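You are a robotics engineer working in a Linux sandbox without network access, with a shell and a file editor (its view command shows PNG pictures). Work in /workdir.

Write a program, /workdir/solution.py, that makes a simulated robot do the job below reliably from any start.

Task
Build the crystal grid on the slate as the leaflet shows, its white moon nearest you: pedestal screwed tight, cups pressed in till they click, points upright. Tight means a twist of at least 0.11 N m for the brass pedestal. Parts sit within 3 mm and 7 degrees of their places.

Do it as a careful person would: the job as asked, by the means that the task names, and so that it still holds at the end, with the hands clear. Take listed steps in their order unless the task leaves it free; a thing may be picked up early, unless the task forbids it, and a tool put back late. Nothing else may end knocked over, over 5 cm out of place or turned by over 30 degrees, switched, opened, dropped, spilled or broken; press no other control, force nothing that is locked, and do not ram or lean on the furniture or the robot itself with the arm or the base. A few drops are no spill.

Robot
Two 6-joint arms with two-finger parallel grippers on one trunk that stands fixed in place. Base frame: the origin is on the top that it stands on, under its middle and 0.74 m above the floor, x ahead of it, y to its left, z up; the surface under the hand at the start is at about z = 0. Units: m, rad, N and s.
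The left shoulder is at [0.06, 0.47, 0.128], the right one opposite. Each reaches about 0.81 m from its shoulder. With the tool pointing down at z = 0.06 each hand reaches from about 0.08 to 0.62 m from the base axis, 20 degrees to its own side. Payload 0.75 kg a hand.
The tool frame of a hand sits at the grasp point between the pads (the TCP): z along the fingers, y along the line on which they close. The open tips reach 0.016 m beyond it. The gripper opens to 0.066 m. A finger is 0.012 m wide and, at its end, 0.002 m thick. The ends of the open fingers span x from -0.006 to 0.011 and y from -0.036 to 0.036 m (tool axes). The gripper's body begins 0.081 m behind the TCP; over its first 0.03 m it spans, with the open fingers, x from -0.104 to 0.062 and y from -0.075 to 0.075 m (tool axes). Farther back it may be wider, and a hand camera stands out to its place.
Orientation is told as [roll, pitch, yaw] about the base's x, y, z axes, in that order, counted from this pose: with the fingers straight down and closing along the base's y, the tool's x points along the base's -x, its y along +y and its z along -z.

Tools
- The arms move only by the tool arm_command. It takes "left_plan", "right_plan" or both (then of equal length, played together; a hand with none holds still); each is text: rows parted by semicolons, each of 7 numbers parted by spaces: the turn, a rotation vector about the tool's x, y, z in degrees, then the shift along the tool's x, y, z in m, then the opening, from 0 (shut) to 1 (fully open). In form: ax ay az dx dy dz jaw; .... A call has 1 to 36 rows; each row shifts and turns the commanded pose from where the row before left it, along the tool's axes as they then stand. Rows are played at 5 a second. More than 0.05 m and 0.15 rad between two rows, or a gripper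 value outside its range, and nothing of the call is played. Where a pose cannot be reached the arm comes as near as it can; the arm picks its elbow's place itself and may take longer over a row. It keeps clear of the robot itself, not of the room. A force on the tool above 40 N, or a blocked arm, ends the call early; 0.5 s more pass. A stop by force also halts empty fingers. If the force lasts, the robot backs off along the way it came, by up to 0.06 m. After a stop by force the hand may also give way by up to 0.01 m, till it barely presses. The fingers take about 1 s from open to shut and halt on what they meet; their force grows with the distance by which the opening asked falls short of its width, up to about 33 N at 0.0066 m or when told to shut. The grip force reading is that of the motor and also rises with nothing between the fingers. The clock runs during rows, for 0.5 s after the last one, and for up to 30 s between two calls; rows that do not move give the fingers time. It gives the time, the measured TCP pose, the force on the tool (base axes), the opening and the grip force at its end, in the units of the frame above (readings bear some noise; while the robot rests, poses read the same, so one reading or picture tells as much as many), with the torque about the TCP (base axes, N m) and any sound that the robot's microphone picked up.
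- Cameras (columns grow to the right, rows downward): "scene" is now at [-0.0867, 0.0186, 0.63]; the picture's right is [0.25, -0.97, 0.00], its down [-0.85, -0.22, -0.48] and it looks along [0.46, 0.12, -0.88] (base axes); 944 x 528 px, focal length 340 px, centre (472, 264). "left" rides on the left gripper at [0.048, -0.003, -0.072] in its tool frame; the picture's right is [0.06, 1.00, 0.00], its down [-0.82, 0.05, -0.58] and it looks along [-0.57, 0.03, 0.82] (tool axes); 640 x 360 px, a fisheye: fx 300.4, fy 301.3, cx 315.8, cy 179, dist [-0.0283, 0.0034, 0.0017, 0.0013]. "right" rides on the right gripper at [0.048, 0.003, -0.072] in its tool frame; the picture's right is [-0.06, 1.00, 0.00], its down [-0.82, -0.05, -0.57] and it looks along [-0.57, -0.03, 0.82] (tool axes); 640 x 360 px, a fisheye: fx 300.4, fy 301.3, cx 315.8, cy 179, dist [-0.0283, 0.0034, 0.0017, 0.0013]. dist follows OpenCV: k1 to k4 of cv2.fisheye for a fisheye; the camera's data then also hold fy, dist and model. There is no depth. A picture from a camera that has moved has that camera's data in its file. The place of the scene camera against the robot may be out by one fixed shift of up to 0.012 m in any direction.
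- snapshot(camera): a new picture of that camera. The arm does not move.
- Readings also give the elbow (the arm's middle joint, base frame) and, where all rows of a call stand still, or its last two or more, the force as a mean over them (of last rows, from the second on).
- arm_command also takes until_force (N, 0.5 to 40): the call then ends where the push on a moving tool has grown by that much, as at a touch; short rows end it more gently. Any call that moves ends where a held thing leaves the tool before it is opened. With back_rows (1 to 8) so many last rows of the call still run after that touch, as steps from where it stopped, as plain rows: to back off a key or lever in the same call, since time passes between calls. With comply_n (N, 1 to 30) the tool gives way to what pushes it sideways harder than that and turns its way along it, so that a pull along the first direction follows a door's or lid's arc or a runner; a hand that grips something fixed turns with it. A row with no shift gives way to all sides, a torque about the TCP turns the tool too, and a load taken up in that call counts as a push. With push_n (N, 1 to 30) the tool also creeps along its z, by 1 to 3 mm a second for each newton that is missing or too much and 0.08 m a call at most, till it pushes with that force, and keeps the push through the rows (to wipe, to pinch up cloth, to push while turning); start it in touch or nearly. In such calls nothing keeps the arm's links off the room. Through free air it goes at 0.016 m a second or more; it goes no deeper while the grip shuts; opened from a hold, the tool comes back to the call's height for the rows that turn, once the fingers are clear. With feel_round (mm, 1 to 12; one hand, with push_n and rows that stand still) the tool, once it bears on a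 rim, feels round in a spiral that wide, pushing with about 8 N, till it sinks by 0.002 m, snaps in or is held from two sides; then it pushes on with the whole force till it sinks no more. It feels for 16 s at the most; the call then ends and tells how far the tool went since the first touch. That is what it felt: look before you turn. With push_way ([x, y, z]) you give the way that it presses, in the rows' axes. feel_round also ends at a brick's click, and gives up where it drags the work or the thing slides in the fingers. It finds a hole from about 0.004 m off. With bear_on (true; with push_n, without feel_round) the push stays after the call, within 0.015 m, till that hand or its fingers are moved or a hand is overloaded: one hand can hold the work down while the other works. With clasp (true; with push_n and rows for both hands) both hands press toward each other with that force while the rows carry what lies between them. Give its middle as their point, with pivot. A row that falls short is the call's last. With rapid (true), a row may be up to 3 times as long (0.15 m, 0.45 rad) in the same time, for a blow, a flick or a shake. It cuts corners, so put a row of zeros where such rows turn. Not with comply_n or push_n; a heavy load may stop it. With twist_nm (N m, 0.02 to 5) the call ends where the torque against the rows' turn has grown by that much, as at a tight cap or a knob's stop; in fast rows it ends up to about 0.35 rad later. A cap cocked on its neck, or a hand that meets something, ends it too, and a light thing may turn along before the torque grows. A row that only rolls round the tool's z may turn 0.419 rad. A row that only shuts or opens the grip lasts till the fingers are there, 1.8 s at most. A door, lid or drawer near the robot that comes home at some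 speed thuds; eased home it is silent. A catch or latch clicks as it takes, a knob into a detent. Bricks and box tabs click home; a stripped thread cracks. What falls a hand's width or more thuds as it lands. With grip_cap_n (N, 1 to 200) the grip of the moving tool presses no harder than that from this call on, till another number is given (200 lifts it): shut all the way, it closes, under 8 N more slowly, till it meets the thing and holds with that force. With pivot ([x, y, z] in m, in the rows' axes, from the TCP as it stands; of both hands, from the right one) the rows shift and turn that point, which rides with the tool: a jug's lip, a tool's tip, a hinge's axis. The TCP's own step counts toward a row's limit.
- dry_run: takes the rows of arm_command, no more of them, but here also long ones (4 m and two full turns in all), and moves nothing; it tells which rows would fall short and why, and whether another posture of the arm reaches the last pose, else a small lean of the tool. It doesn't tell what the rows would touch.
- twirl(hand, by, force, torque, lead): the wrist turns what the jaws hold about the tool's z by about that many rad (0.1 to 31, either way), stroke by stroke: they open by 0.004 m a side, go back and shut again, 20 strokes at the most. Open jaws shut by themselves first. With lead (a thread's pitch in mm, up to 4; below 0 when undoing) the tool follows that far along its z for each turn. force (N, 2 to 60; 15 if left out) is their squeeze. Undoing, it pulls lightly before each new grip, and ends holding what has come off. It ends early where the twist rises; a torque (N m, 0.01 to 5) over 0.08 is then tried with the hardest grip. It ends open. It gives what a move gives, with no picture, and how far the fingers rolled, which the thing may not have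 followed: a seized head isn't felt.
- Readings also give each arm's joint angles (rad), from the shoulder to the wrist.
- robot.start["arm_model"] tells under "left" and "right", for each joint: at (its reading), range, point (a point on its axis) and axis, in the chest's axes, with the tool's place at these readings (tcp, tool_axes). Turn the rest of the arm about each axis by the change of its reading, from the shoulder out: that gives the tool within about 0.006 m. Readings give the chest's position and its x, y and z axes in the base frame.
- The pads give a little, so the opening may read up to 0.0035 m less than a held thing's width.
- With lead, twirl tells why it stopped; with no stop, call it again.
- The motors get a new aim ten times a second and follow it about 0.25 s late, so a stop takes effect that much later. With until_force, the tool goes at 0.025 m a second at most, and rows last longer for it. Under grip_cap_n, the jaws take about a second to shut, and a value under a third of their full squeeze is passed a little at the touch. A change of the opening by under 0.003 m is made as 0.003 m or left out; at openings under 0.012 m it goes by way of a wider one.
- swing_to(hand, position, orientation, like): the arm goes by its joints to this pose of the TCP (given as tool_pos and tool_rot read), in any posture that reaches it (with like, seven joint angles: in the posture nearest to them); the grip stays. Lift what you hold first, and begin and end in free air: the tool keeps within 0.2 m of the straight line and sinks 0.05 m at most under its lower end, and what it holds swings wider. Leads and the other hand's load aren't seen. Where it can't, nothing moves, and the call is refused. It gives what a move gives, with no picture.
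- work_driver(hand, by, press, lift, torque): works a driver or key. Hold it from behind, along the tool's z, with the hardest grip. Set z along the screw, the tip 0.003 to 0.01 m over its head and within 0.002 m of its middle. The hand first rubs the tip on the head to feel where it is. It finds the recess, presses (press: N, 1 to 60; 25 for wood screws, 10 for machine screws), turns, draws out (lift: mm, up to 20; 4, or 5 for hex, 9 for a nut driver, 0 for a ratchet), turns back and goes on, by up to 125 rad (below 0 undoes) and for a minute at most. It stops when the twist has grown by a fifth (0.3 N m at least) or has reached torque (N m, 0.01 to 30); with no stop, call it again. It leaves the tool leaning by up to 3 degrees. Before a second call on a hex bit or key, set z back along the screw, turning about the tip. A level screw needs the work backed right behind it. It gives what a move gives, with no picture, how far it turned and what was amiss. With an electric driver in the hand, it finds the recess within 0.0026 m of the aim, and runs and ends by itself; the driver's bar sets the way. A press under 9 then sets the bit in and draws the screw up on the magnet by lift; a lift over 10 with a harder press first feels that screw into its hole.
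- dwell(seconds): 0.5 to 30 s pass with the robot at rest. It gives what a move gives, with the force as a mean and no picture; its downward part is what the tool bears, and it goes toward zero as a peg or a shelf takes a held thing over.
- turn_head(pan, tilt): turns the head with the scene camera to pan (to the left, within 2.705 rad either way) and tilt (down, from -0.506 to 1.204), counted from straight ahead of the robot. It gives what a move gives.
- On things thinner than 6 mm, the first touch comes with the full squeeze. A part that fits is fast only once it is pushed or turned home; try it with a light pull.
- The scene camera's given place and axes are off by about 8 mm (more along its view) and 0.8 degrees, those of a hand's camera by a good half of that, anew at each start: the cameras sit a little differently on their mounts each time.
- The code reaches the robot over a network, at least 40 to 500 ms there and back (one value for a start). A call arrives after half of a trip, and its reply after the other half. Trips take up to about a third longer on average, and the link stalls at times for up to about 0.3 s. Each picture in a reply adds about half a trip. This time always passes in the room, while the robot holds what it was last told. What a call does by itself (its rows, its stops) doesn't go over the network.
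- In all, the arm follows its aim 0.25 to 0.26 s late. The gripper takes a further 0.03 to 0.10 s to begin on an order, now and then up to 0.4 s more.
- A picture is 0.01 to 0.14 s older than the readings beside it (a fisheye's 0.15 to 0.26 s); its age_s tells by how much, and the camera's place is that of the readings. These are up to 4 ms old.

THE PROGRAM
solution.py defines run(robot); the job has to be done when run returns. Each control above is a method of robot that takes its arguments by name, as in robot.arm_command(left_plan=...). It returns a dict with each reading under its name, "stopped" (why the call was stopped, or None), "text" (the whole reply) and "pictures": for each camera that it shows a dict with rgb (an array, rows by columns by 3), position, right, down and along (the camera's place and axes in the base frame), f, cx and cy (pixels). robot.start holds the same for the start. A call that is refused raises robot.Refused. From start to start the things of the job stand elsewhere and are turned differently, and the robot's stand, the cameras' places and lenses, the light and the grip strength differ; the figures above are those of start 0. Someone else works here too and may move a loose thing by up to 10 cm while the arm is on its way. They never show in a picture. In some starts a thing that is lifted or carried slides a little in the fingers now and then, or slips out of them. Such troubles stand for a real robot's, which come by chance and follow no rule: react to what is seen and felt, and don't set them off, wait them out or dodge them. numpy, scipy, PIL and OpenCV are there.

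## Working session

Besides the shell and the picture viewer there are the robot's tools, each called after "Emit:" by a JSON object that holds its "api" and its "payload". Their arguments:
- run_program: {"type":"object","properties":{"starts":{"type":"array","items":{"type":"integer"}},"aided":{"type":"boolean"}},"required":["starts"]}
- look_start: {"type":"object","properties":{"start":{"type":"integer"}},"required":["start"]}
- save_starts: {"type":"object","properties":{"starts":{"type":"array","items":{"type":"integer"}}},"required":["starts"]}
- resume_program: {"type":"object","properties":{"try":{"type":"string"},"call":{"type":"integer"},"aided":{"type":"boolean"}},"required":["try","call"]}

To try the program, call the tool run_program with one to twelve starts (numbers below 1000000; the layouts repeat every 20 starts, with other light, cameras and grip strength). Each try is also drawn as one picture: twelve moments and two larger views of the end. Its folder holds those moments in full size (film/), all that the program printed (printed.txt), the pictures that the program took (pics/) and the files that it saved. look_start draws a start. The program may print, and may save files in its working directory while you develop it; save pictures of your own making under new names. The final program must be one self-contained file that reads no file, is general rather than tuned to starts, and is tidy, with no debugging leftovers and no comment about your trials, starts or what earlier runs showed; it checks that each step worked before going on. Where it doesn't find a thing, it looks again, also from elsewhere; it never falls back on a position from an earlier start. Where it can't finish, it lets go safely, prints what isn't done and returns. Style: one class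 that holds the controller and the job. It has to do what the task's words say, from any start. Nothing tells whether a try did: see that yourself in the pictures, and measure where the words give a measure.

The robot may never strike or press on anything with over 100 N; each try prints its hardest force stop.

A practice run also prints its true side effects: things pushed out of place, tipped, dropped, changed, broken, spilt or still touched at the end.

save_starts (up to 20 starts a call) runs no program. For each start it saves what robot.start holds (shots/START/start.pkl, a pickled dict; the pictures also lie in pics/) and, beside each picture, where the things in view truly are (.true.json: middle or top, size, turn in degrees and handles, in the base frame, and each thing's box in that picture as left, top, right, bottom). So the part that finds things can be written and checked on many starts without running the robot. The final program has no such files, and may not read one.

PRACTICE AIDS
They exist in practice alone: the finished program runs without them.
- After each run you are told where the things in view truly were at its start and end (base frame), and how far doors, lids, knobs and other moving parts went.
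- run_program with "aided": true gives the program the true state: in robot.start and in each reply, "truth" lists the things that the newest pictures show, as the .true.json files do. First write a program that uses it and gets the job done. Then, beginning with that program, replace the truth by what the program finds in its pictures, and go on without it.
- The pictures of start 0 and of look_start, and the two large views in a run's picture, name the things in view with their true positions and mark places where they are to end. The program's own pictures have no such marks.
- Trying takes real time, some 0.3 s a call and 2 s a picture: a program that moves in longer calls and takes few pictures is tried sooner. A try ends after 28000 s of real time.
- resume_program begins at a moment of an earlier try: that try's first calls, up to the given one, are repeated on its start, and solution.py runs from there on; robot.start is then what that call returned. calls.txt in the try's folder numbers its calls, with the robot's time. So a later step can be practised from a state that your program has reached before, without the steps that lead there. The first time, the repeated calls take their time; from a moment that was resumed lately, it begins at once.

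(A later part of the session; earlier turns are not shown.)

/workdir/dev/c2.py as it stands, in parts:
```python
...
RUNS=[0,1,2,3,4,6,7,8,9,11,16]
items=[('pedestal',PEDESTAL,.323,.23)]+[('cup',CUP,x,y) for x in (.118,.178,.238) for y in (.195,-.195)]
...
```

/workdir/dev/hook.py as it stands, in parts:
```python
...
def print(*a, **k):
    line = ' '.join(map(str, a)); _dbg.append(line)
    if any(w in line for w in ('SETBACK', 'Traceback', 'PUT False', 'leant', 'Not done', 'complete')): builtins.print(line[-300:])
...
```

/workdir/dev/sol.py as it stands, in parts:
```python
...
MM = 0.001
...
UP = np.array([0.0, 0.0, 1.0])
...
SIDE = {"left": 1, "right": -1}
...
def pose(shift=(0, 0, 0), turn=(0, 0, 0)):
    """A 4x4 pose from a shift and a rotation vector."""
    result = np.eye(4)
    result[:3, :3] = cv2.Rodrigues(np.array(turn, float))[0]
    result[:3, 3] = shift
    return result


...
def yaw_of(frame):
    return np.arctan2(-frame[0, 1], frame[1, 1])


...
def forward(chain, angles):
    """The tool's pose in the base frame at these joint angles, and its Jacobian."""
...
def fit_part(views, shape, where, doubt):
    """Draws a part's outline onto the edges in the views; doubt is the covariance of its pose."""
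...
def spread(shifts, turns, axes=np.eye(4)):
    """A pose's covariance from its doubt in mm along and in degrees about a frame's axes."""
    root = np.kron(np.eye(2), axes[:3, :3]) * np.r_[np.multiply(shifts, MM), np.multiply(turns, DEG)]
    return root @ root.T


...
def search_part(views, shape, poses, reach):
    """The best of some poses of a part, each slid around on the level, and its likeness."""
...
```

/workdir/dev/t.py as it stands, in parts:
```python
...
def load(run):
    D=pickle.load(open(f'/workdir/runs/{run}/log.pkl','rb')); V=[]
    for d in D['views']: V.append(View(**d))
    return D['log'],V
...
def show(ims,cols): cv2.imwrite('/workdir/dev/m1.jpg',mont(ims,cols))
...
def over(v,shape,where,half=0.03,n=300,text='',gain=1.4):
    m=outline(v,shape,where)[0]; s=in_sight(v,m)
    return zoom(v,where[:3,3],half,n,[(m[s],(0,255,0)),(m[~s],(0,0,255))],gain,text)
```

View /workdir/dev/m1.jpg

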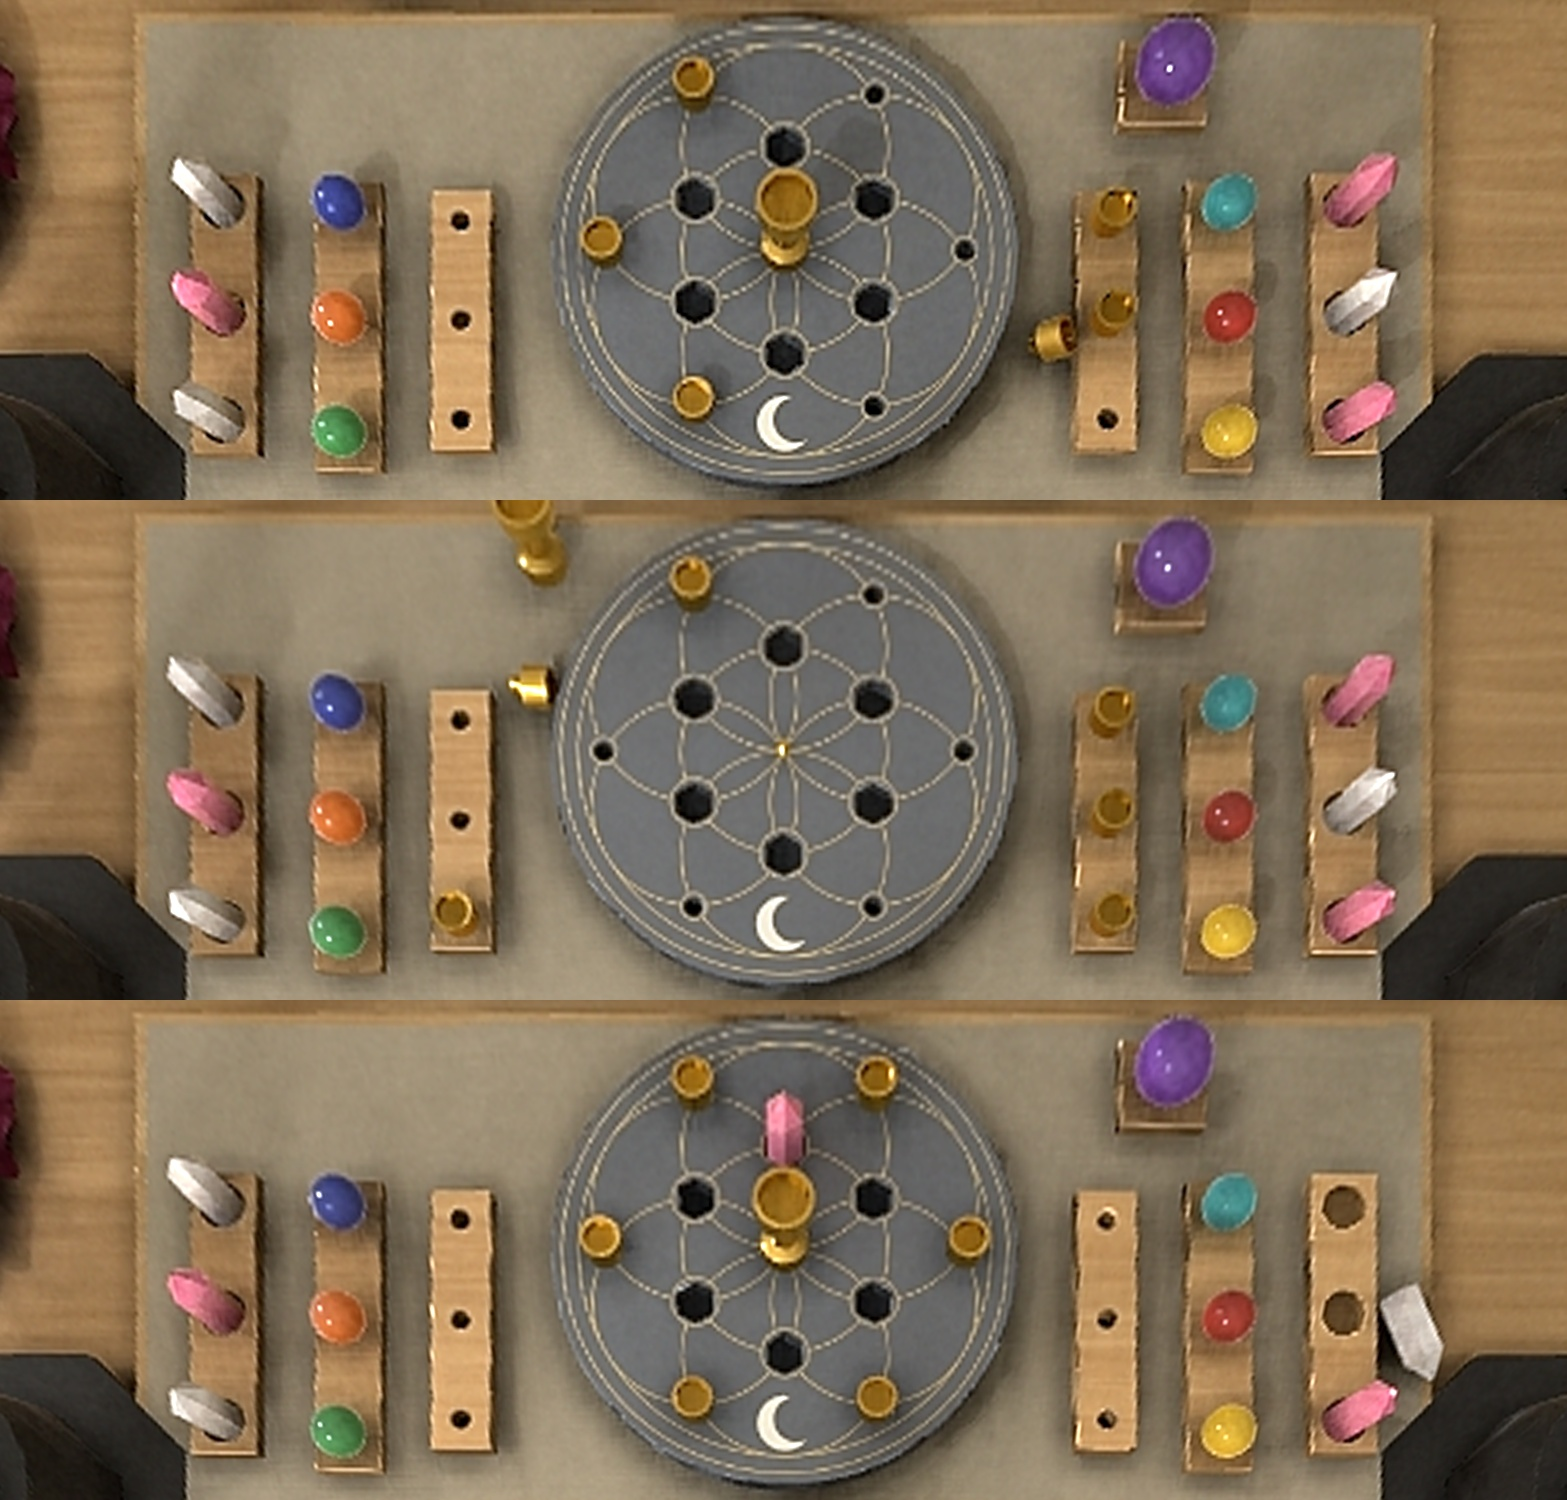

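```bash
cd /workdir && for r in 0 1 2 3 4 6 7 8 9 11 16; do echo "== $r: rocks $(grep -c ' rock ' runs/014_start$r/dbg.txt)"; done | tr '\n' ' '; echo; grep -n "held\|PUT\|==\|rock" runs/014_start9/dbg.txt | cut -c1-150 | sed -n 1,64p; grep -h leaflet -i shots/*/pics/*scene.true.json | head -2 | cut -c1-200
```

```text
== 0: rocks 5 == 1: rocks 6 == 2: rocks 6 == 3: rocks 13 == 4: rocks 12 == 6: rocks 7 == 7: rocks 5 == 8: rocks 9 == 9: rocks 23 == 11: rocks 10 == 16: rocks 7 
23:== pedestal 0.323 0.23 39
28:  held [ -1.6   0.  -24.8  -0.1   0.3  45.2] -> [ 0.5  0.1  0.3  0.3 -0.2 -0. ] 0.65 w 31.2
43:  PUT True [ 0.2  0.  -0.1  0.5 -0.6 -0. ] 0.75
44:== cup 0.238 0.195 189
49:  held [ -2.4   0.  -16.3  -0.    0.1  60.5] -> [-0.2  0.2 -0.3 -0.   0.1  0. ] 0.60 w 22.4
58:  PUT True [ 0.3 -0.3  0.6 -1.6 -0.5  0. ] 0.69
59:== cup 0.178 0.195 212
64:  held [ -1.8   0.  -16.8   0.1   0.2  67.5] -> [-0.3  0.1  0.3 -0.1  0.4  0. ] 0.56 w 22.1
69: 227   358s rock [ 0.  -0.2  3.6  0.3  0.1 -0.4] F [1.8, -4.5, -1.5] -0.09 e6 18 w 22.1 32.9
75:  PUT True [ 0.3  0.   0.5 -0.6 -0.9  0. ] 0.70
76:== cup 0.118 0.195 235
81:  held [ -1.6   0.  -16.2   0.    0.   74.5] -> [-0.3  0.2  0.6 -0.1  0.7  0. ] 0.60 w 21.8
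91:  PUT True [ 0.2 -0.2  0.6 -0.9 -0.6  0. ] 0.72
92:== cup 0.118 -0.195 259
97:  held [ -3.8   0.  -17.9   0.    0.1 -75.2] -> [ 0.1  0.  -1.5  0.  -0.3  0. ] 0.30 w 21.8
101: 286   445s rock [-0.1 -0.7 10.5 -0.2 -0.1 -0. ] F [-0.3, -4.8, -0.8] -0.06 e6 -11 w 21.8 32.7
105: 290   453s rock [-0.1 -0.3  4.3  0.   0.1  0.3] F [-0.3, -6.9, 0.2] -0.09 e6 -1 w 21.8 32.9
111:  PUT True [ 0.1  1.6  0.6  7.3 -0.3 -0.1] 0.81
112:== cup 0.178 -0.195 298
117:  held [ -3.2   0.  -18.5  -0.3   0.1 -67.5] -> [ 1.1 -0.2 -0.9  0.   0.4 -0. ] 0.59 w 22.1
131:  PUT True [ 0.3  1.3 -0.2  5.3 -1.5  0. ] 0.75
132:== cup 0.238 -0.195 333
137:  held [ -3.4   0.  -18.1  -0.2  -0.2 -59.4] -> [ 0.5  0.3 -0.5 -0.1 -0.7 -0. ] 0.25 w 22.1
150:  PUT False [ 0.7  1.3  1.1  6.7 -3.7  0. ] 0.84
151:== pink 0.248 -0.34 371
156:  held [ -1.4   0.  -10.5   0.1   0.2   0.2] -> [ 1.2 -0.1 -2.2 -0.4 -2.2 -0.1] 0.52 w 19.0
160: 389   589s rock [-0.  -0.1 10.6 -0.3  0.1 -0.1] F [-3.5, -7.2, -1.0] -0.07 e6 -8 w 19.0 33.5
164: 393   596s rock [ 0.  -0.1  3.1  0.2 -0.1  0. ] F [-3.5, -8.0, 4.2] -0.03 e6 -4 w 19.0 32.9
166: 395   600s rock [ 0.1  0.1  3.1 -0.1  0.  -0.2] F [-5.3, -8.7, 4.6] -0.09 e6 -8 w 18.7 33.2
168: 397   605s rock [ 0.   0.1  3.1  0.3 -0.2  0.1] F [-3.1, -7.6, 3.5] -0.04 e6 -5 w 18.7 32.4
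171:  PUT False [-0.1 -0.3  1.1 -1.8  1.   0.1] 0.54
172:== white 0.183 -0.34 403
177:  held [ -2.3   0.   -9.6   1.6  -2.4 -59.9] -> [ 1.  -0.1 -0.5 -0.4 -0.7  0.1] 0.50 w 18.7
186:  PUT True [ 0.4  0.5  1.   0.9 -0.3  0.1] 0.61
187:== pink 0.118 -0.34 426
192:  held [ -2.6   0.  -10.7   6.1 -10.8 -60.3] -> [ 2.   0.1 -2.5  0.2 -0.3  0.1] 0.53 w 18.7
196: 443   675s rock [ 0.2  1.  12.8  0.1  0.1 -0. ] F [-2.9, -6.8, 1.9] -0.09 e6 -6 w 18.7 33.0
198: 445   679s rock [-0.  -0.2  9.2 -0.2  0.2 -0.2] F [-2.3, -5.5, 1.1] -0.09 e6 -9 w 18.7 32.6
201: 448   685s rock [-0.1  0.2  2.7  0.2  0.1 -0.1] F [-3.6, -6.2, 3.0] -0.11 e6 -7 w 18.7 33.0
203: 450   689s rock [-0.2  0.2  2.6  0.3 -0.1 -0.2] F [-2.9, -7.1, 6.9] -0.14 e6 -10 w 18.7 33.3
206:  PUT False [ 0.4  0.6  0.7  0.1 -0.   0.4] 0.55
207:== white 0.118 0.34 456
212:  held [ -2.    0.  -10.1  -6.3 -10.9  60. ] -> [-0.2  0.2  0.3  0.1 -0.  -0. ] 0.50 w 18.7
217: 479   735s rock [ 1.  -0.3 10.8 -0.6 -0.3  0.1] F [1.2, -7.1, -1.0] -0.06 e6 6 w 18.7 33.2
219: 481   740s rock [ 1.4 -0.6 11.7 -0.6 -0.4  0.3] F [2.2, -6.6, -0.8] -0.06 e6 3 w 18.7 32.9
221: 483   744s rock [ 1.1 -2.7 11.9 -0.9 -0.1 -0. ] F [2.8, -8.8, 1.2] -0.07 e6 10 w 18.7 32.5
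223: 485   748s rock [ 0.8 -2.1 11.7 -1.5 -0.5  0.1] F [2.4, -8.1, 2.4] -0.07 e6 7 w 18.7 32.5
226:  PUT False [-0.7  2.2 -0.1  4.4  1.9  0.4] 0.24
227:== pink 0.183 0.34 491
232:  held [ -1.5   0.  -11.3  -1.8  -2.1  60.1] -> [-0.3  0.2  0.3 -0.4  0.1 -0.1] 0.59 w 19.0
238: 510   787s rock [-0.3  0.6  4.7  0.1 -0.1  0.2] F [2.4, -4.8, -2.2] -0.05 e6 2 w 18.7 32.7
241:  PUT True [-0.6  0.7  1.1  0.6  0.1 -0.3] 0.47
242:== white 0.248 0.34 516
247:  held [ -2.5   0.  -11.3   0.4   0.2  59.5] -> [-0.1  0.1 -0.2 -0.  -0.6 -0. ] 0.52 w 18.7
252: 532   822s rock [-0.7  0.8  7.2  0.1 -0.1 -0. ] F [0.4, -0.4, -1.8] -0.03 e6 7 w 18.7 32.7
256:  PUT True [-0.5  0.4  1.3  1.   0.2 -0.3] 0.56
257:== green 0.108 0.265 539
262:  held [-3.   0.  -7.   0.2  0.3 76.2] -> [-0.1  0.1  2.8 -0.   0.2 -0. ] 0.74 w 27.8
268:  PUT True [ 0.4 -1.9 -2.3  0.1 -0.1  0. ] 0.74
269:== blue 0.244 0.265 565
274:  held [-1.7  0.  -7.8  0.2  0.2 47.7] -> [-1.1  0.1  3.9  0.   0.3  0. ] 0.71 w 27.3
279:  PUT True [ 0.1 -1.8 -5.5 -0.1 -0.   0. ] 0.81
280:== orange 0.176 0.265 590
285:  held [-2.1  0.  -6.7  0.3  0.  59.9] -> [-1.2  0.1  2.6  0.   0.4  0. ] 0.71 w 27.6
```

```bash
cd /workdir/dev && cat > c5.py <<'E'
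from c2 import *
ims=[]
log,V=load('014_start9')
SH={i[0]:i[1] for i in items}
for v in V:
    if getattr(v,'what',0) in('near','held') and (v.call in range(259,298) or v.call in range(333,371) or v.call in range(456,491) or v.call in range(539,620)):
        ims.append(over(v,SH[v.part],v.where,0.03,380,'%s %s %d'%(v.what,v.part,v.call)))
show(ims,4)
E
python3 c5.py; sed -n 207,226p ../runs/014_start9/dbg.txt
```

```text
== white 0.118 0.34 456
  far  [0.  0.3 0.3 0.3 0.2 7.8] 0.62 0.63
  near [-0.2  0.3  0.6 -0.   0.1  8.1] 0.67
 463   711s at grasp [-0.1 -0.5 -0.7 -0.2 -0.1 -0.2] F [1.8, 0.3, 1.8] -0.07 e6 10 w 40.8 0.1
 464   713s gripped [-0.3 -0.7 -1.4  0.  -0.  -0.2] F [-0.6, 1.0, 2.3] 0.0 e6 9 w 18.7 32.8
  held [ -2.    0.  -10.1  -6.3 -10.9  60. ] -> [-0.2  0.2  0.3  0.1 -0.  -0. ] 0.50 w 18.7
  slate [ 0.2  0.1  0.4 -0.1  0.  -0. ] 2446
 476   730s lined up [-1.6  0.3 13.6  0.1 -0.1 -0.4] F [0.3, 2.4, -0.8] 0.08 e6 1 w 18.7 32.8
 477   731s sink [ 1.1 -0.3 12.1 -0.5 -0.1  0. ] F [-0.2, -0.2, 0.1] -0.07 e6 10 w 18.7 32.9
 478   732s sink [ 0.8 -1.3 11.3 -0.7 -0.1  0.2] F [1.1, 0.4, -0.1] -0.01 e6 6 w 18.7 32.9
 479   735s rock [ 1.  -0.3 10.8 -0.6 -0.3  0.1] F [1.2, -7.1, -1.0] -0.06 e6 6 w 18.7 33.2
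 480   737s sink [ 0.3 -1.1 10.9 -0.7 -0.2  0.2] F [-2.2, 6.7, -0.9] 0.03 e6 -5 w 18.7 33.2
 481   740s rock [ 1.4 -0.6 11.7 -0.6 -0.4  0.3] F [2.2, -6.6, -0.8] -0.06 e6 3 w 18.7 32.9
 482   741s sink [ 0.2 -0.9 10.8 -0.8 -0.1  0.1] F [-0.6, 3.2, 4.1] 0.04 e6 -2 w 18.7 33.3
 483   744s rock [ 1.1 -2.7 11.9 -0.9 -0.1 -0. ] F [2.8, -8.8, 1.2] -0.07 e6 10 w 18.7 32.5
 484   745s sink [ 1.1 -2.5 11.8 -1.2 -0.2  0.4] F [1.8, -4.7, 9.7] -0.05 e6 4 w 18.7 33.4
 485   748s rock [ 0.8 -2.1 11.7 -1.5 -0.5  0.1] F [2.4, -8.1, 2.4] -0.07 e6 7 w 18.7 32.5
 486   750s sink [ 0.9 -2.3 11.7 -1.2 -0.3  0.1] F [-0.9, 5.7, 3.0] -0.05 e6 7 w 18.7 33.4
  slate [ 0.3  0.1  0.2 -0.1 -0.   0. ] 2260
  PUT False [-0.7  2.2 -0.1  4.4  1.9  0.4] 0.24
```

View /workdir/dev/m1.jpg

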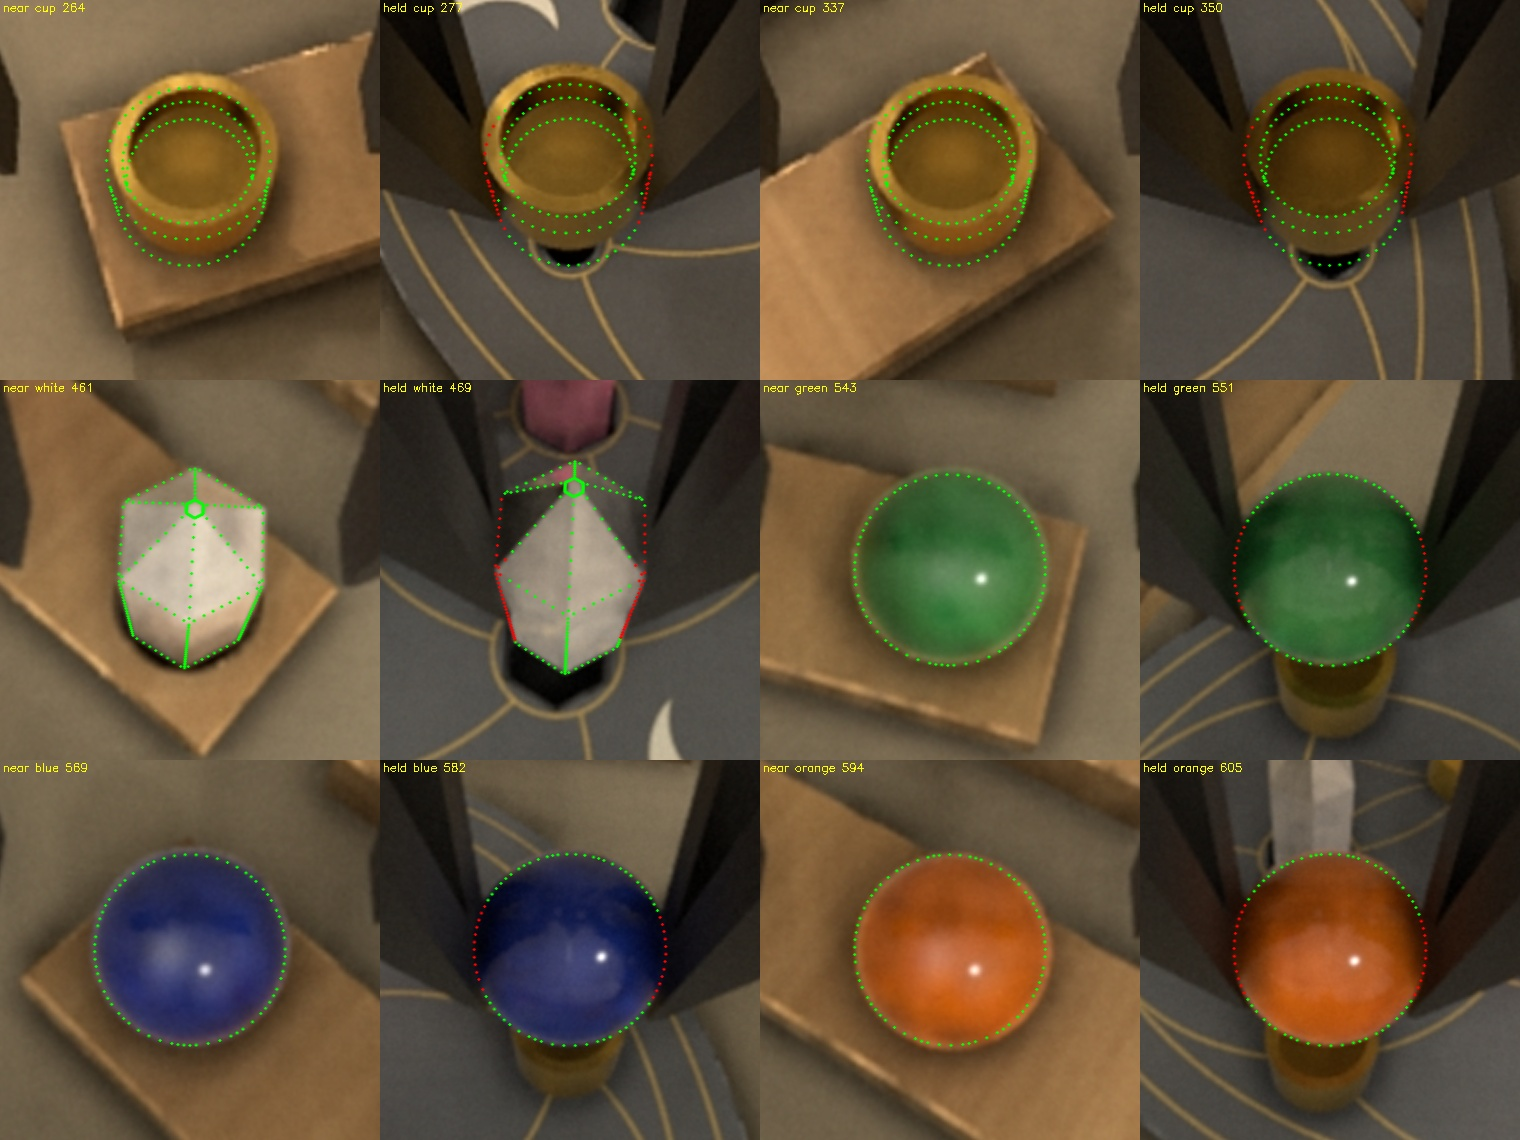

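```bash
cd /workdir/dev && cat > c6.py <<'E'
from c2 import *
SH={i[0]:i[1] for i in items}
import collections
R=collections.defaultdict(list)
for r in RUNS:
  log,V=load(f'014_start{r}')
  last=None
  for v in V:
    if getattr(v,'what',0) in('far','near'):
        sh=SH[v.part]
        n,_,x,y=min(items,key=lambda i:norm(v.where[:2,3]-(i[2]-.218,i[3])))
        T=pose((x-.218,y,sh.stored*MM),UP*yaw_of(v.where))
        w,s=search_part([v],sh,[T],6*MM); w=fit_part([v],sh,w,spread((3,3,.01),(.01,.01,5)))
        e=(w-T)[:2,3]*1e3
        if v.what=='far': last=e
        elif s>0.35: R[n,x,y].append(np.r_[r,last,e-last,(v.where-T)[2,3]*1e3])
        del v.rgb,v.contrast
for k,a in R.items():
    a=np.array(a); print('%-28s'%str(k),'far',a[:,1:3].mean(0),a[:,1:3].std(0),'near-far',a[:,3:5].mean(0),a[:,3:5].std(0),'max %.1f'%norm(a[:,3:5],axis=1).max(),int(a[norm(a[:,3:5],axis=1).argmax(),0]),'z %.1f %.1f'%(a[:,5].mean(),a[:,5].std()))
E
python3 c6.py; grep -A2 "== cup" ../runs/014_start9/dbg.txt | tail -12
```

```text
('pedestal', 0.323, 0.23)    far [-0.02  0.06] [0.29 0.18] near-far [0.15 0.  ] [0.25 0.22] max 0.6 0 z -0.1 0.3
('cup', 0.238, 0.195)        far [ 0.09 -0.25] [0.29 0.3 ] near-far [ 0.14 -0.03] [0.28 0.21] max 0.6 9 z -0.3 0.4
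('cup', 0.178, 0.195)        far [ 0.17 -0.25] [0.16 0.15] near-far [ 0.15 -0.09] [0.17 0.17] max 0.4 0 z -0.4 0.2
('cup', 0.118, 0.195)        far [ 0.26 -0.18] [0.24 0.2 ] near-far [ 0.05 -0.04] [0.19 0.14] max 0.4 3 z -0.6 0.3
('cup', 0.118, -0.195)       far [ 0.08 -0.02] [0.18 0.27] near-far [0.09 0.15] [0.4  0.39] max 1.8 9 z -0.7 0.8
('cup', 0.178, -0.195)       far [0.19 0.02] [0.23 0.42] near-far [0.08 0.14] [0.42 0.35] max 1.5 9 z -0.2 0.4
('cup', 0.238, -0.195)       far [ 0.25 -0.01] [0.56 0.39] near-far [0.16 0.25] [0.48 0.33] max 1.9 9 z -0.3 0.5
('pink', 0.248, -0.34)       far [ 0.43 -0.02] [1.1  0.45] near-far [0.1  0.07] [0.64 0.26] max 1.9 9 z 1.0 1.9
('white', 0.183, -0.34)      far [ 0.26 -0.11] [0.56 0.29] near-far [0.14 0.19] [0.5  0.34] max 2.0 9 z 0.7 0.7
('pink', 0.118, -0.34)       far [ 0.17 -0.17] [0.13 0.17] near-far [0.01 0.16] [0.49 0.36] max 1.9 9 z 0.9 1.4
('white', 0.118, 0.34)       far [ 0.16 -0.06] [0.25 0.27] near-far [ 0.1  -0.04] [0.25 0.14] max 0.5 4 z 0.9 0.4
('pink', 0.183, 0.34)        far [ 0.04 -0.08] [0.3  0.27] near-far [ 0.1  -0.03] [0.17 0.2 ] max 0.4 2 z 0.5 0.4
('white', 0.248, 0.34)       far [-0.04 -0.09] [0.46 0.22] near-far [0.2  0.02] [0.38 0.23] max 0.9 3 z 1.0 1.0
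('green', 0.108, 0.265)      far [0.58 0.05] [0.24 0.28] near-far [-0.2   0.09] [0.18 0.4 ] max 0.8 1 z -2.0 0.4
('blue', 0.244, 0.265)       far [ 0.36 -0.23] [0.25 0.24] near-far [-0.1  0.2] [0.49 0.36] max 1.2 3 z -3.5 0.7
('orange', 0.176, 0.265)     far [ 0.62 -0.33] [0.36 0.84] near-far [0.02 0.73] [0.3  0.68] max 1.6 16 z -3.0 1.1
('yellow', 0.108, -0.265)    far [0.02 0.24] [0.5  1.06] near-far [ 0.04 -0.53] [0.62 0.75] max 2.0 1 z -3.5 1.3
('red', 0.176, -0.265)       far [0.24 0.47] [0.47 0.98] near-far [ 0.22 -0.82] [0.45 0.83] max 1.8 2 z -3.6 1.4
('teal', 0.244, -0.265)      far [ 0.43 -0.17] [0.81 0.46] near-far [-0.01  0.08] [0.58 0.25] max 1.8 9 z -0.3 1.0
('amethyst', 0.323, -0.23)   far [ 0.62 -0.08] [1.04 0.59] near-far [-0.23 -0.01] [0.56 0.3 ] max 1.6 7 z 0.2 1.4
--
== cup 0.118 -0.195 259
  far  [-0.3  0.8 -0.7  0.1 -0.1 -0. ] 0.68 0.70
  near [-0.2  1.4 -2.9  0.5 -0.1  0. ] 0.45
--
== cup 0.178 -0.195 298
  far  [ 0.9  1.3 -0.4  0.3 -0.   0. ] 0.70 0.71
  near [ 1.7  1.6  0.6  0.9 -0.   0. ] 0.70
--
== cup 0.238 -0.195 333
  far  [ 2.   1.2 -0.   0.3 -0.  -0. ] 0.69 0.71
  near [ 2.2  1.5 -1.7  0.8 -0.  -0. ] 0.47
```

```bash
cd /workdir && sed -n 5,22p runs/014_start9/dbg.txt | cut -c1-200; sed -n 92,206p runs/014_start9/dbg.txt | grep "slate"; sed -n 132,150p runs/014_start9/dbg.txt | cut -c1-150
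```

```text
left 1464 [ 5.1 -9.5 -3.   0.9  0.9  1.9] 1
left 1579 [ 1.8 -1.4 -2.1 -0.2  0.5 -0. ] 3
left 3628 [-1.3  0.2  0.8  0.  -0.2 -0.1] 6
left 3137 [ 0.3 -0.3  0.7 -0.2  0.1  0.1] 16
left 3850 [-0.3  0.5  0.3 -0.2 -0.1  0.1] 29
left 4025 [-0.1  0.1 -0.1  0.1 -0.1  0.1] 35
left 3189 [ 0.1 -0.2 -0.   0.1 -0.1  0. ] 40
left 3101 [-0.5  0.2 -0.4  0.1  0.1 -0. ] 50
[ -5.2   5.4  -0.3  -1.3   1.3   0.5  -2.2   1.6  -3.4  -9.2 -34.7   6.    3.   -0.7  -5.8  -8.6   0.2] [0.2 0.3 1.2 1.9 1.  0.7 2.1 1.4 0.6 1.5 7.9 0.1 0.4 0.2 0.4 0.5 7.9]
right 515 [ 11.6 -25.6  -9.9   1.5  -1.2  -3. ] 3
right 1522 [ 8.1 14.4 -3.6 -4.9 -2.8  3.5] 334
right 2677 [-3.4  5.   0.7 -5.7 -2.1  3.1] 1217
right 795 [10.2 10.8 -2.3 -0.5 -0.6  1.6] 1841
right 4218 [-21.8  13.3  -2.8   0.7  -3.8   0.3] 4963
right 4031 [-0.6 -4.4  0.2  0.3 -0.8  0.8] 5518
right 2919 [ 2.4 -5.  -2.7 -0.4  0.9  0.1] 6176
right 3052 [ 3.2  4.3 -0.2 -0.6 -0.6  0.4] 7014
[  7.8  -5.7 -15.6 -27.2   1.7 -23.5 -32.4 -14.   84.4   1.8 -30.3  -2.1  -1.1  -1.2  -5.5 -15.2  -0.4] [0.2 0.4 1.6 2.7 1.3 0.8 2.9 1.5 0.8 1.5 8.  0.1 0.4 0.2 0.5 0.5 7.9]
  slate [ 0.3  0.7 -2.3 -0.2  0.4 -0.1] 2310
  slate [-0.6 -0.1 -2.3 -0.1  0.4 -0. ] 2499
  slate [ 2.1  1.2 -0.9 -0.2 -0.2 -0.1] 2136
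  slate [ 0.3 -0.  -0.5 -0.2  0.  -0. ] 1973
  slate [ 1.8  0.1  0.2 -0.2 -0.3  0. ] 1693
  slate [ 0.5 -1.   0.1 -0.2 -0.2  0.2] 1752
  slate [ 1.1 -0.6 -0.1 -0.  -0.   0.1] 1573
  slate [ 0.  -1.2 -0.7  0.  -0.1  0.2] 1687
  slate [ 1.6  0.6 -0.3 -0.1 -0.  -0.1] 2099
  slate [ 0.  -0.2 -0.1 -0.1  0.  -0. ] 2166
  slate [ 0.8  0.1 -1.  -0.2  0.2  0. ] 1606
  slate [-0.4 -0.8 -0.8 -0.   0.2  0.1] 2023
== cup 0.238 -0.195 333
  far  [ 2.   1.2 -0.   0.3 -0.  -0. ] 0.69 0.71
  near [ 2.2  1.5 -1.7  0.8 -0.  -0. ] 0.47
 344   525s at grasp [ 0.   0.9  2.  -0.   0.5 -0.2] F [-6.3, -3.7, 17.6] -0.2 e6 -4 w 43.7 0.1
 345   526s gripped [ 3.  -0.1  1.6  0.1  0.3 -0.6] F [-4.6, -4.7, 17.0] -0.07 e6 -5 w 22.1 33.1
  held [ -3.4   0.  -18.1  -0.2  -0.2 -59.4] -> [ 0.5  0.3 -0.5 -0.1 -0.7 -0. ] 0.25 w 22.1
  slate [ 1.8  0.1  0.2 -0.2 -0.3  0. ] 1693
 357   542s lined up [-0.9 -0.7 13.6 -0.  -0.1  0.3] F [3.8, 6.5, -1.0] -0.03 e6 -3 w 22.1 32.9
 358   543s sink [ 0.5 -0.8 11.2  0.1  0.2 -0.2] F [-3.3, -6.0, -0.3] 0.06 e6 7 w 22.1 33.3
 359   545s sink [ 0.7 -0.7  8.9  0.3  0.1 -0.3] F [0.3, 0.6, 0.6] 0.0 e6 5 w 22.1 33.3
 360   546s sink [ 0.3 -0.2  7.6  0.2  0.  -0.3] F [-0.4, 1.0, 1.4] 0.05 e6 2 w 22.1 32.7
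 361   548s sink [-0.1 -0.7  5.1  0.  -0.  -0.2] F [1.1, -0.4, 2.5] -0.04 e6 -8 w 22.1 32.7
 362   549s sink [ 0.4 -0.1  3.4  0.  -0.  -0.3] F [0.8, 0.4, 1.6] -0.06 e6 -8 w 22.1 32.8
 363   550s press 12 [-0.5 -0.9 -1.6 -0.2  0.1  0.2] F [1.7, 2.2, 10.9] -0.01 e6 -2 w 21.6 33.0
 364   552s press 18 [-0.6 -0.9 -2.  -0.2 -0.   0.3] F [2.8, 0.5, 18.9] -0.08 e6 -2 w 21.6 32.9
 365   553s press 24 [-0.6 -0.9 -2.  -0.2 -0.3  0.3] F [2.9, 3.4, 23.9] 0.02 e6 -4 w 21.6 32.6
 366   554s press 30 [-0.6 -0.9 -2.  -0.2 -0.3  0.3] F [1.7, -0.3, 29.2] -0.06 e6 -3 w 21.6 33.1
  slate [ 0.5 -1.   0.1 -0.2 -0.2  0.2] 1752
  PUT False [ 0.7  1.3  1.1  6.7 -3.7  0. ] 0.84
```

```bash
cd /workdir/dev && cat > c7.py <<'E'
from c2 import *
np.set_printoptions(precision=1)
for r in RUNS:
  log,V=load(f'014_start{r}')
  S=[pickle.loads(e['state']) for e in log]
  for n in SIDE:
    X=[]
    for i in range(5,len(log)-1):
        e=log[i]
        if n+'_plan' not in e['k'] or e['o']['stopped']: continue
        a,b,p=S[i]['arms'][n],S[i+1]['arms'][n],S[i-1]['arms'][n]
        if not a.aim_known or not b.aim_known or abs(e['o'][n+'_force'][2])>3: continue
        reach=norm(forward(a.chain,a.angles)[0][:2,3]-a.chain.points[0,:2])
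        X.append(np.r_[(a.angles-b.aim)*1e3,a.heading,(a.angles-p.angles)*1e3,reach])
    X=np.array(X); out=[]
    for j in range(6):
        k=X[:,12+j]*X[:,6+j]>0.8; sc=X[k,-1] if j==1 else 1+0*X[k,-1]
        A=np.c_[sc,-X[k,6+j]*sc]; y=X[k,j]; w=np.ones(len(y))
        for _ in range(10): c=np.linalg.lstsq(A*w[:,None],y*w,rcond=None)[0]; w=1/np.sqrt(1+((y-A@c)/1.5)**2)
        out.append('%5.1f %4.1f (%.1f)'%(*c,1.48*np.median(abs(y-A@c))))
    print('%2d %-5s'%(r,n),' | '.join(out))
E
python3 c7.py
```

```text
 0 left    3.4  3.4 (4.8) |  28.3 23.7 (7.0) |  12.7  8.1 (6.5) |  -0.0  1.4 (2.2) |   2.2  1.0 (5.5) |   2.6  4.2 (4.1)
 0 right  -0.5  3.6 (2.2) |  40.7 24.2 (3.0) |   9.9  9.7 (2.9) |  -0.0  1.1 (2.0) |  -0.6  2.3 (3.5) |  -1.3  3.8 (2.8)
 1 left    0.0  4.3 (2.1) |  59.5 28.2 (3.6) |   0.1  6.3 (4.7) |   0.5  1.0 (2.3) |   3.2  1.7 (3.9) |   3.9  4.5 (4.4)
 1 right   0.4  3.3 (4.4) |  38.0 27.9 (6.4) |  14.3  8.2 (5.7) |   0.6  1.0 (2.2) |  -1.2  3.0 (7.3) |   0.1  3.5 (3.9)
 2 left   -0.9  4.8 (2.9) |  42.5 24.0 (4.1) |  10.7  7.3 (4.1) |  -1.2  1.1 (2.6) |   0.2  0.8 (3.9) |  -0.4  4.1 (3.6)
 2 right   2.0  4.4 (3.1) |  38.2 24.1 (3.9) |  10.7  9.4 (4.8) |  -1.7  0.8 (1.5) |  -1.7  1.8 (4.4) |   2.2  3.7 (3.9)
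 3 left   -1.8  4.3 (3.0) |  43.3 27.3 (5.2) |   8.3  8.0 (5.6) |   0.7  1.3 (2.7) |  -0.7  3.5 (4.2) |  -2.0  3.5 (4.2)
 3 right  -0.1  3.1 (2.7) |  33.9 24.0 (3.5) |  17.0  8.2 (4.7) |  -1.4  0.4 (2.6) |  -7.1  1.7 (5.2) |  -0.9  3.2 (3.4)
 4 left   -1.7  4.5 (2.6) |  45.3 24.4 (4.4) |   8.9  8.7 (5.8) |  -1.1  0.9 (2.3) |  -2.3  1.5 (5.0) |   1.1  4.9 (4.2)
 4 right   0.1  3.7 (2.2) |  34.4 23.4 (4.2) |  12.7  7.8 (4.5) |  -0.9  0.8 (2.1) |  -1.7  1.6 (5.3) |  -0.2  3.5 (4.4)
 6 left   -0.0  4.1 (2.7) |  44.5 27.0 (4.6) |   7.3  6.3 (4.9) |  -5.3  0.8 (2.4) |   1.8  1.4 (5.2) |   1.4  3.5 (3.8)
 6 right   0.5  6.4 (2.6) |  41.2 23.1 (2.9) |   7.3  9.2 (4.0) |  -0.5  1.2 (2.2) |  -0.1  2.4 (3.6) |   0.4  3.8 (3.2)
 7 left    3.0  4.1 (2.1) |  33.2 24.2 (5.3) |  11.6  7.3 (3.9) |  -0.9  1.0 (1.8) |   1.2  1.8 (3.9) |   4.2  6.1 (4.1)
 7 right   0.9  5.1 (2.6) |  34.4 23.5 (3.2) |  14.4  8.2 (4.3) |  -0.0  1.1 (2.0) |  -1.5  2.3 (3.9) |   0.3  4.1 (3.2)
 8 left    0.3  3.4 (2.4) |  43.0 26.9 (3.9) |   9.3  8.2 (3.8) |  -1.0  0.6 (2.2) |  -0.3  1.3 (5.0) |   0.7  3.4 (3.2)
 8 right   5.9  3.7 (2.3) |  33.2 24.6 (5.7) |  15.5  8.0 (8.3) |   2.5  0.4 (2.6) |   0.6  3.0 (5.2) |  -3.6  3.3 (4.2)
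 9 left   -3.3  3.1 (3.3) |  36.3 22.9 (4.4) |  10.7  6.2 (6.9) |  -0.7  1.1 (2.0) |  -1.4  1.8 (4.8) |  -1.1  4.8 (4.1)
 9 right   1.0  3.4 (3.6) |  42.5 23.5 (3.8) |   9.8  9.4 (7.3) |   0.1  0.9 (2.5) |   0.2  1.5 (6.1) |   1.1  3.3 (3.8)
11 left   -1.8  3.9 (3.5) |  45.4 24.6 (3.9) |   9.5  6.6 (5.3) |   1.5  1.1 (2.2) |  -4.0  1.7 (5.4) |  -2.2  4.0 (4.7)
11 right   1.6  4.8 (4.3) |  44.8 23.8 (5.3) |   9.5  7.8 (6.3) |  -0.8  0.7 (2.1) |  -1.0  2.3 (6.2) |   1.8  4.0 (4.7)
16 left   -1.5  4.3 (2.3) |  42.7 24.9 (3.0) |   8.5  7.7 (4.4) |   0.8  1.1 (2.3) |  -0.3  1.4 (3.9) |  -2.3  4.0 (4.3)
16 right   0.6  3.9 (2.3) |  40.2 22.8 (3.9) |  12.1  8.1 (5.0) |  -0.5  0.1 (2.0) |  -2.7  2.4 (3.5) |  -0.5  5.3 (3.8)
```

```bash
cd /workdir/dev && cat > c8.py <<'E'
from c2 import *
np.set_printoptions(precision=1,formatter={'float':lambda x:'%5.1f'%x})
log,V=load('014_start9')
S=[pickle.loads(e['state']) for e in log]
n='left'
for i in list(range(457,478)):
    e=log[i]
    if n+'_plan' not in e['k']: continue
    a,b,p=S[i]['arms'][n],S[i+1]['arms'][n],S[i-1]['arms'][n]
    print(i+1,'mv',np.clip((a.angles-p.angles)*1e3,-99,99),'lag',(a.angles-b.aim)*1e3,''.join('-0+'[int(h)+1] for h in a.heading),'bias',b.bias*1e3)
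print(np.array([S[i]['arms'][n].bias*1e3 for i in (20,39,60,189,212,235,259,491,516,539,565,590)]))
E
python3 c8.py
```

```text
458 mv [ 99.0 -99.0  99.0  -7.6  99.0 -99.0] lag [ -7.9  -1.7   3.5  -5.1   1.3   5.8] ++++-- bias [ -4.6  -2.1   0.3  -0.4  -0.8  -2.4]
460 mv [-64.5 -99.0  99.0  41.1 -99.0  99.0] lag [ -7.8   2.8   1.6  -3.2   5.5 -12.5] --++-+ bias [ -7.5  -3.6  -0.6  -0.5   0.9  -4.5]
462 mv [  2.1  66.6  53.5   0.4 -99.0  -0.6] lag [-16.2  -3.2   3.4  -5.8   1.3 -14.0] ++++-+ bias [ -9.3  -4.5  -0.4  -1.6   0.3  -6.3]
463 mv [  7.6   2.6   1.3   2.5  -4.3   4.2] lag [-13.9  -0.5   3.7  -3.3  -3.0  -9.8] ++++-+ bias [ -9.7  -4.5  -0.0  -1.6   0.3  -6.3]
464 mv [  1.6   6.0  -1.0   0.2  -0.9   1.2] lag [-12.3   5.4   2.7  -3.0  -3.9  -8.6] ++++-+ bias [ -9.7  -4.5  -0.0  -1.6   0.3  -6.3]
465 mv [ -0.4 -61.4 -48.1  -0.2  99.0   2.1] lag [-14.3   9.8  18.9   2.6  -9.1 -14.3] +---++ bias [ -9.7  -4.5  -0.0  -1.6   0.3  -6.3]
466 mv [-21.6  51.5 -99.0  19.3  99.0 -15.9] lag [  4.5  -6.1  32.7  -4.1 -18.9   6.0] -+-++- bias [ -5.6  -6.2   6.5  -1.6  -6.6  -3.4]
467 mv [ 99.0  99.0 -99.0   4.1  99.0  99.0] lag [ -5.1   3.8  29.0   1.9  -8.3  -5.1] ++--++ bias [ -3.8  -5.7   8.9  -1.2  -6.5  -2.1]
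468 mv [ -6.0  44.3  99.0   0.0 -99.0 -16.3] lag [ -1.1  21.4 -17.1   3.4   9.5   1.0] -++--- bias [ -4.3   1.7  -2.9  -0.4  -0.9  -2.8]
470 mv [ -0.0  -2.4  48.9  -3.1 -41.2  -1.2] lag [ -0.6  41.6  -6.2   1.8   6.1   3.3] --+--- bias [ -4.4   6.1  -5.6  -0.5   1.1  -2.4]
471 mv [ -0.3  -4.2   5.5   0.2  -5.6  -2.3] lag [ -0.9  38.1   1.2   2.0   0.5   1.0] --+--- bias [ -4.4   7.9  -3.6  -0.5   1.1  -2.4]
472 mv [  0.3  -1.3  -0.1  -1.5   6.1   0.4] lag [ -8.8  41.6  -1.8   0.5   6.6   1.4] +-+--- bias [ -4.7  10.8  -4.6  -0.5   1.1  -2.4]
473 mv [  2.0  -7.8   2.1  -1.4 -10.6  -0.5] lag [ -7.7  33.3  17.6  -0.9  -4.0   0.9] +----- bias [ -4.1   6.9  -1.2  -0.5   1.1  -2.4]
474 mv [  0.7   0.7   7.7  -1.3   1.5  -1.9] lag [ -7.0  15.6   6.6  -2.2  -2.5  -0.9] +++--- bias [ -4.1   6.9   1.4  -0.5   1.1  -2.4]
475 mv [  2.3   0.3  -0.5   0.1   0.2   0.3] lag [ -4.7  15.1  23.0  -2.1  -2.3  -0.6] ++---- bias [ -4.1   6.6   4.5  -0.5   1.1  -2.4]
476 mv [ -0.4   0.2  -2.7   1.2   0.0  -0.2] lag [  2.5  14.8  23.6  -0.9  -2.3  -0.8] -+---- bias [ -2.5   6.3   6.0  -0.5   1.1  -2.4]
477 mv [ -6.7  -1.1   6.0   3.6 -13.4  -0.0] lag [ -0.9   8.2  12.1  -2.4  -0.5  -9.6] -+++-+ bias [ -2.5   6.3   6.0  -0.5   1.1  -2.4]
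478 mv [  0.9   0.8   0.7   0.5  -5.9   3.7] lag [ -8.0   7.6  10.2  -1.9  -2.4  -5.6] ++++-+ bias [ -2.5   6.3   6.0  -0.5   1.1  -2.4]
[[  1.2  -0.9   4.5  -1.0  -2.6  -0.7]
 [ -0.7  -1.8   2.8  -0.3  -0.9  -2.6]
 [ -3.0   2.9   3.3  -1.2   0.9   0.1]
 [ -1.6   2.0  -4.2   0.1   5.2  -4.2]
 [ -2.2   2.0  -5.4   1.3   3.5  -2.9]
 [ -7.6  -4.9   7.5   0.8  -2.9  -6.9]
 [ -4.9  -2.8   4.9  -0.2  -2.3  -4.5]
 [ -2.9   5.1   3.3   0.6  -0.0  -2.8]
 [ -4.5  -0.5   3.5   0.7  -2.4  -2.6]
 [ -5.2   0.4  -2.8  -2.5   4.0  -3.3]
 [ -3.7 -10.1  14.8  -2.1  -0.7  -4.1]
 [ -1.7  -6.0  12.0  -0.9  -3.2   1.1]]
```

```bash
cd /workdir/dev && cat > c9.py <<'E'
from c2 import *
np.set_printoptions(precision=1,formatter={'float':lambda x:'%5.1f'%x})
for r in (1,9):
  log,V=load(f'014_start{r}')
  S=[pickle.loads(e['state']) for e in log]
  n='left'; c=0
  for i in range(200,len(log)-1):
    e=log[i]
    if e['control']=='snapshot' and e['k']['camera']==n:
        a,p=S[i]['arms'][n],S[i-1]['arms'][n]
        c+=1
        if c<9: print(r,i+1,'dt %.1f'%(e['o'].get('clock',0)-log[i-1]['o']['clock']),'mv',(a.angles-p.angles)*1e3,''.join('-0+'[int(h)+1] for h in a.heading),n+'_tool_pos' in e['o'])
print(log[470]['k'],log[471]['k'],log[470]['o']['text'])
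E
python3 c9.py
```

```text
1 204 dt -246.7 mv [  0.0   0.0   0.0   0.0   0.0   0.0] -+++-- False
1 218 dt -259.9 mv [  0.0   0.0   0.0   0.0   0.0   0.0] ---++- False
1 220 dt -262.4 mv [  0.0   0.0   0.0   0.0   0.0   0.0] +-++-+ False
1 222 dt -264.0 mv [  0.0   0.0   0.0   0.0   0.0   0.0] +++--- False
1 229 dt -271.5 mv [  0.0   0.0   0.0   0.0   0.0   0.0] -++--- False
1 244 dt -285.6 mv [  0.0   0.0   0.0   0.0   0.0   0.0] +--+++ False
1 246 dt -287.7 mv [  0.0   0.0   0.0   0.0   0.0   0.0] +-+--+ False
1 248 dt -289.3 mv [  0.0   0.0   0.0   0.0   0.0   0.0] -+++-+ False
9 201 dt -318.6 mv [  0.0   0.0   0.0   0.0   0.0   0.0] ++++-+ False
9 212 dt -333.2 mv [  0.0   0.0   0.0   0.0   0.0   0.0] +--++- False
9 214 dt -336.6 mv [  0.0   0.0   0.0   0.0   0.0   0.0] +-++-+ False
9 216 dt -339.2 mv [  0.0   0.0   0.0   0.0   0.0   0.0] -++--- False
9 223 dt -349.2 mv [  0.0   0.0   0.0   0.0   0.0   0.0] -+++-- False
9 235 dt -368.3 mv [  0.0   0.0   0.0   0.0   0.0   0.0] ---++- False
9 237 dt -371.2 mv [  0.0   0.0   0.0   0.0   0.0   0.0] +-++-+ False
9 239 dt -373.9 mv [  0.0   0.0   0.0   0.0   0.0   0.0] -+++-+ False
{'left_plan': '0.043404 -0.133499 0.008617 -0.000328 -0.000161 -0.000840 0.000000'} {'left_plan': '-0.052443 -0.103090 0.466851 0.002105 -0.003559 -0.001206 0.000000'} clock: 723.8
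left_tool_pos: [0.1596, -0.0016, 0.0625]
left_tool_rot: [0.008, 0.225, -1.014]
left_force: [1.0, -8.0, -0.9]
left_ft_torque: [0.02, 0.01, 0.07]
left_width: 0.0187
left_grasp_force: 32.9
left_joint angles: [1.337, 0.67, 0.0, 1.133, 0.063, 1.557, 0.312]
left_elbow: [0.1141, 0.2431, 0.3259]
right_tool_pos: [0.3451, -0.3772, 0.2095]
right_tool_rot: [-0.094, -0.003, -0.026]
right_force: [0.7, 1.0, -1.0]
right_ft_torque: [-0.01, 0.01, -0.03]
right_width: 0.0338
right_grasp_force: 0.1
right_joint angles: [0.372, -0.173, 0.0, 1.829, -0.087, 1.52, 0.405]
right_elbow: [0.066, -0.4669, 0.4339]
left joints allow a turn about the tool's z of: [3.316, -2.618]
chest position: [0.0003, 0.0002, 0.1279]
chest axes: [[1.0, 0.0, 0.0], [0.0, 1.0, 0.0], [0.0, 0.0, 1.0]]
head pan, tilt: [0.002, 1.1]
```

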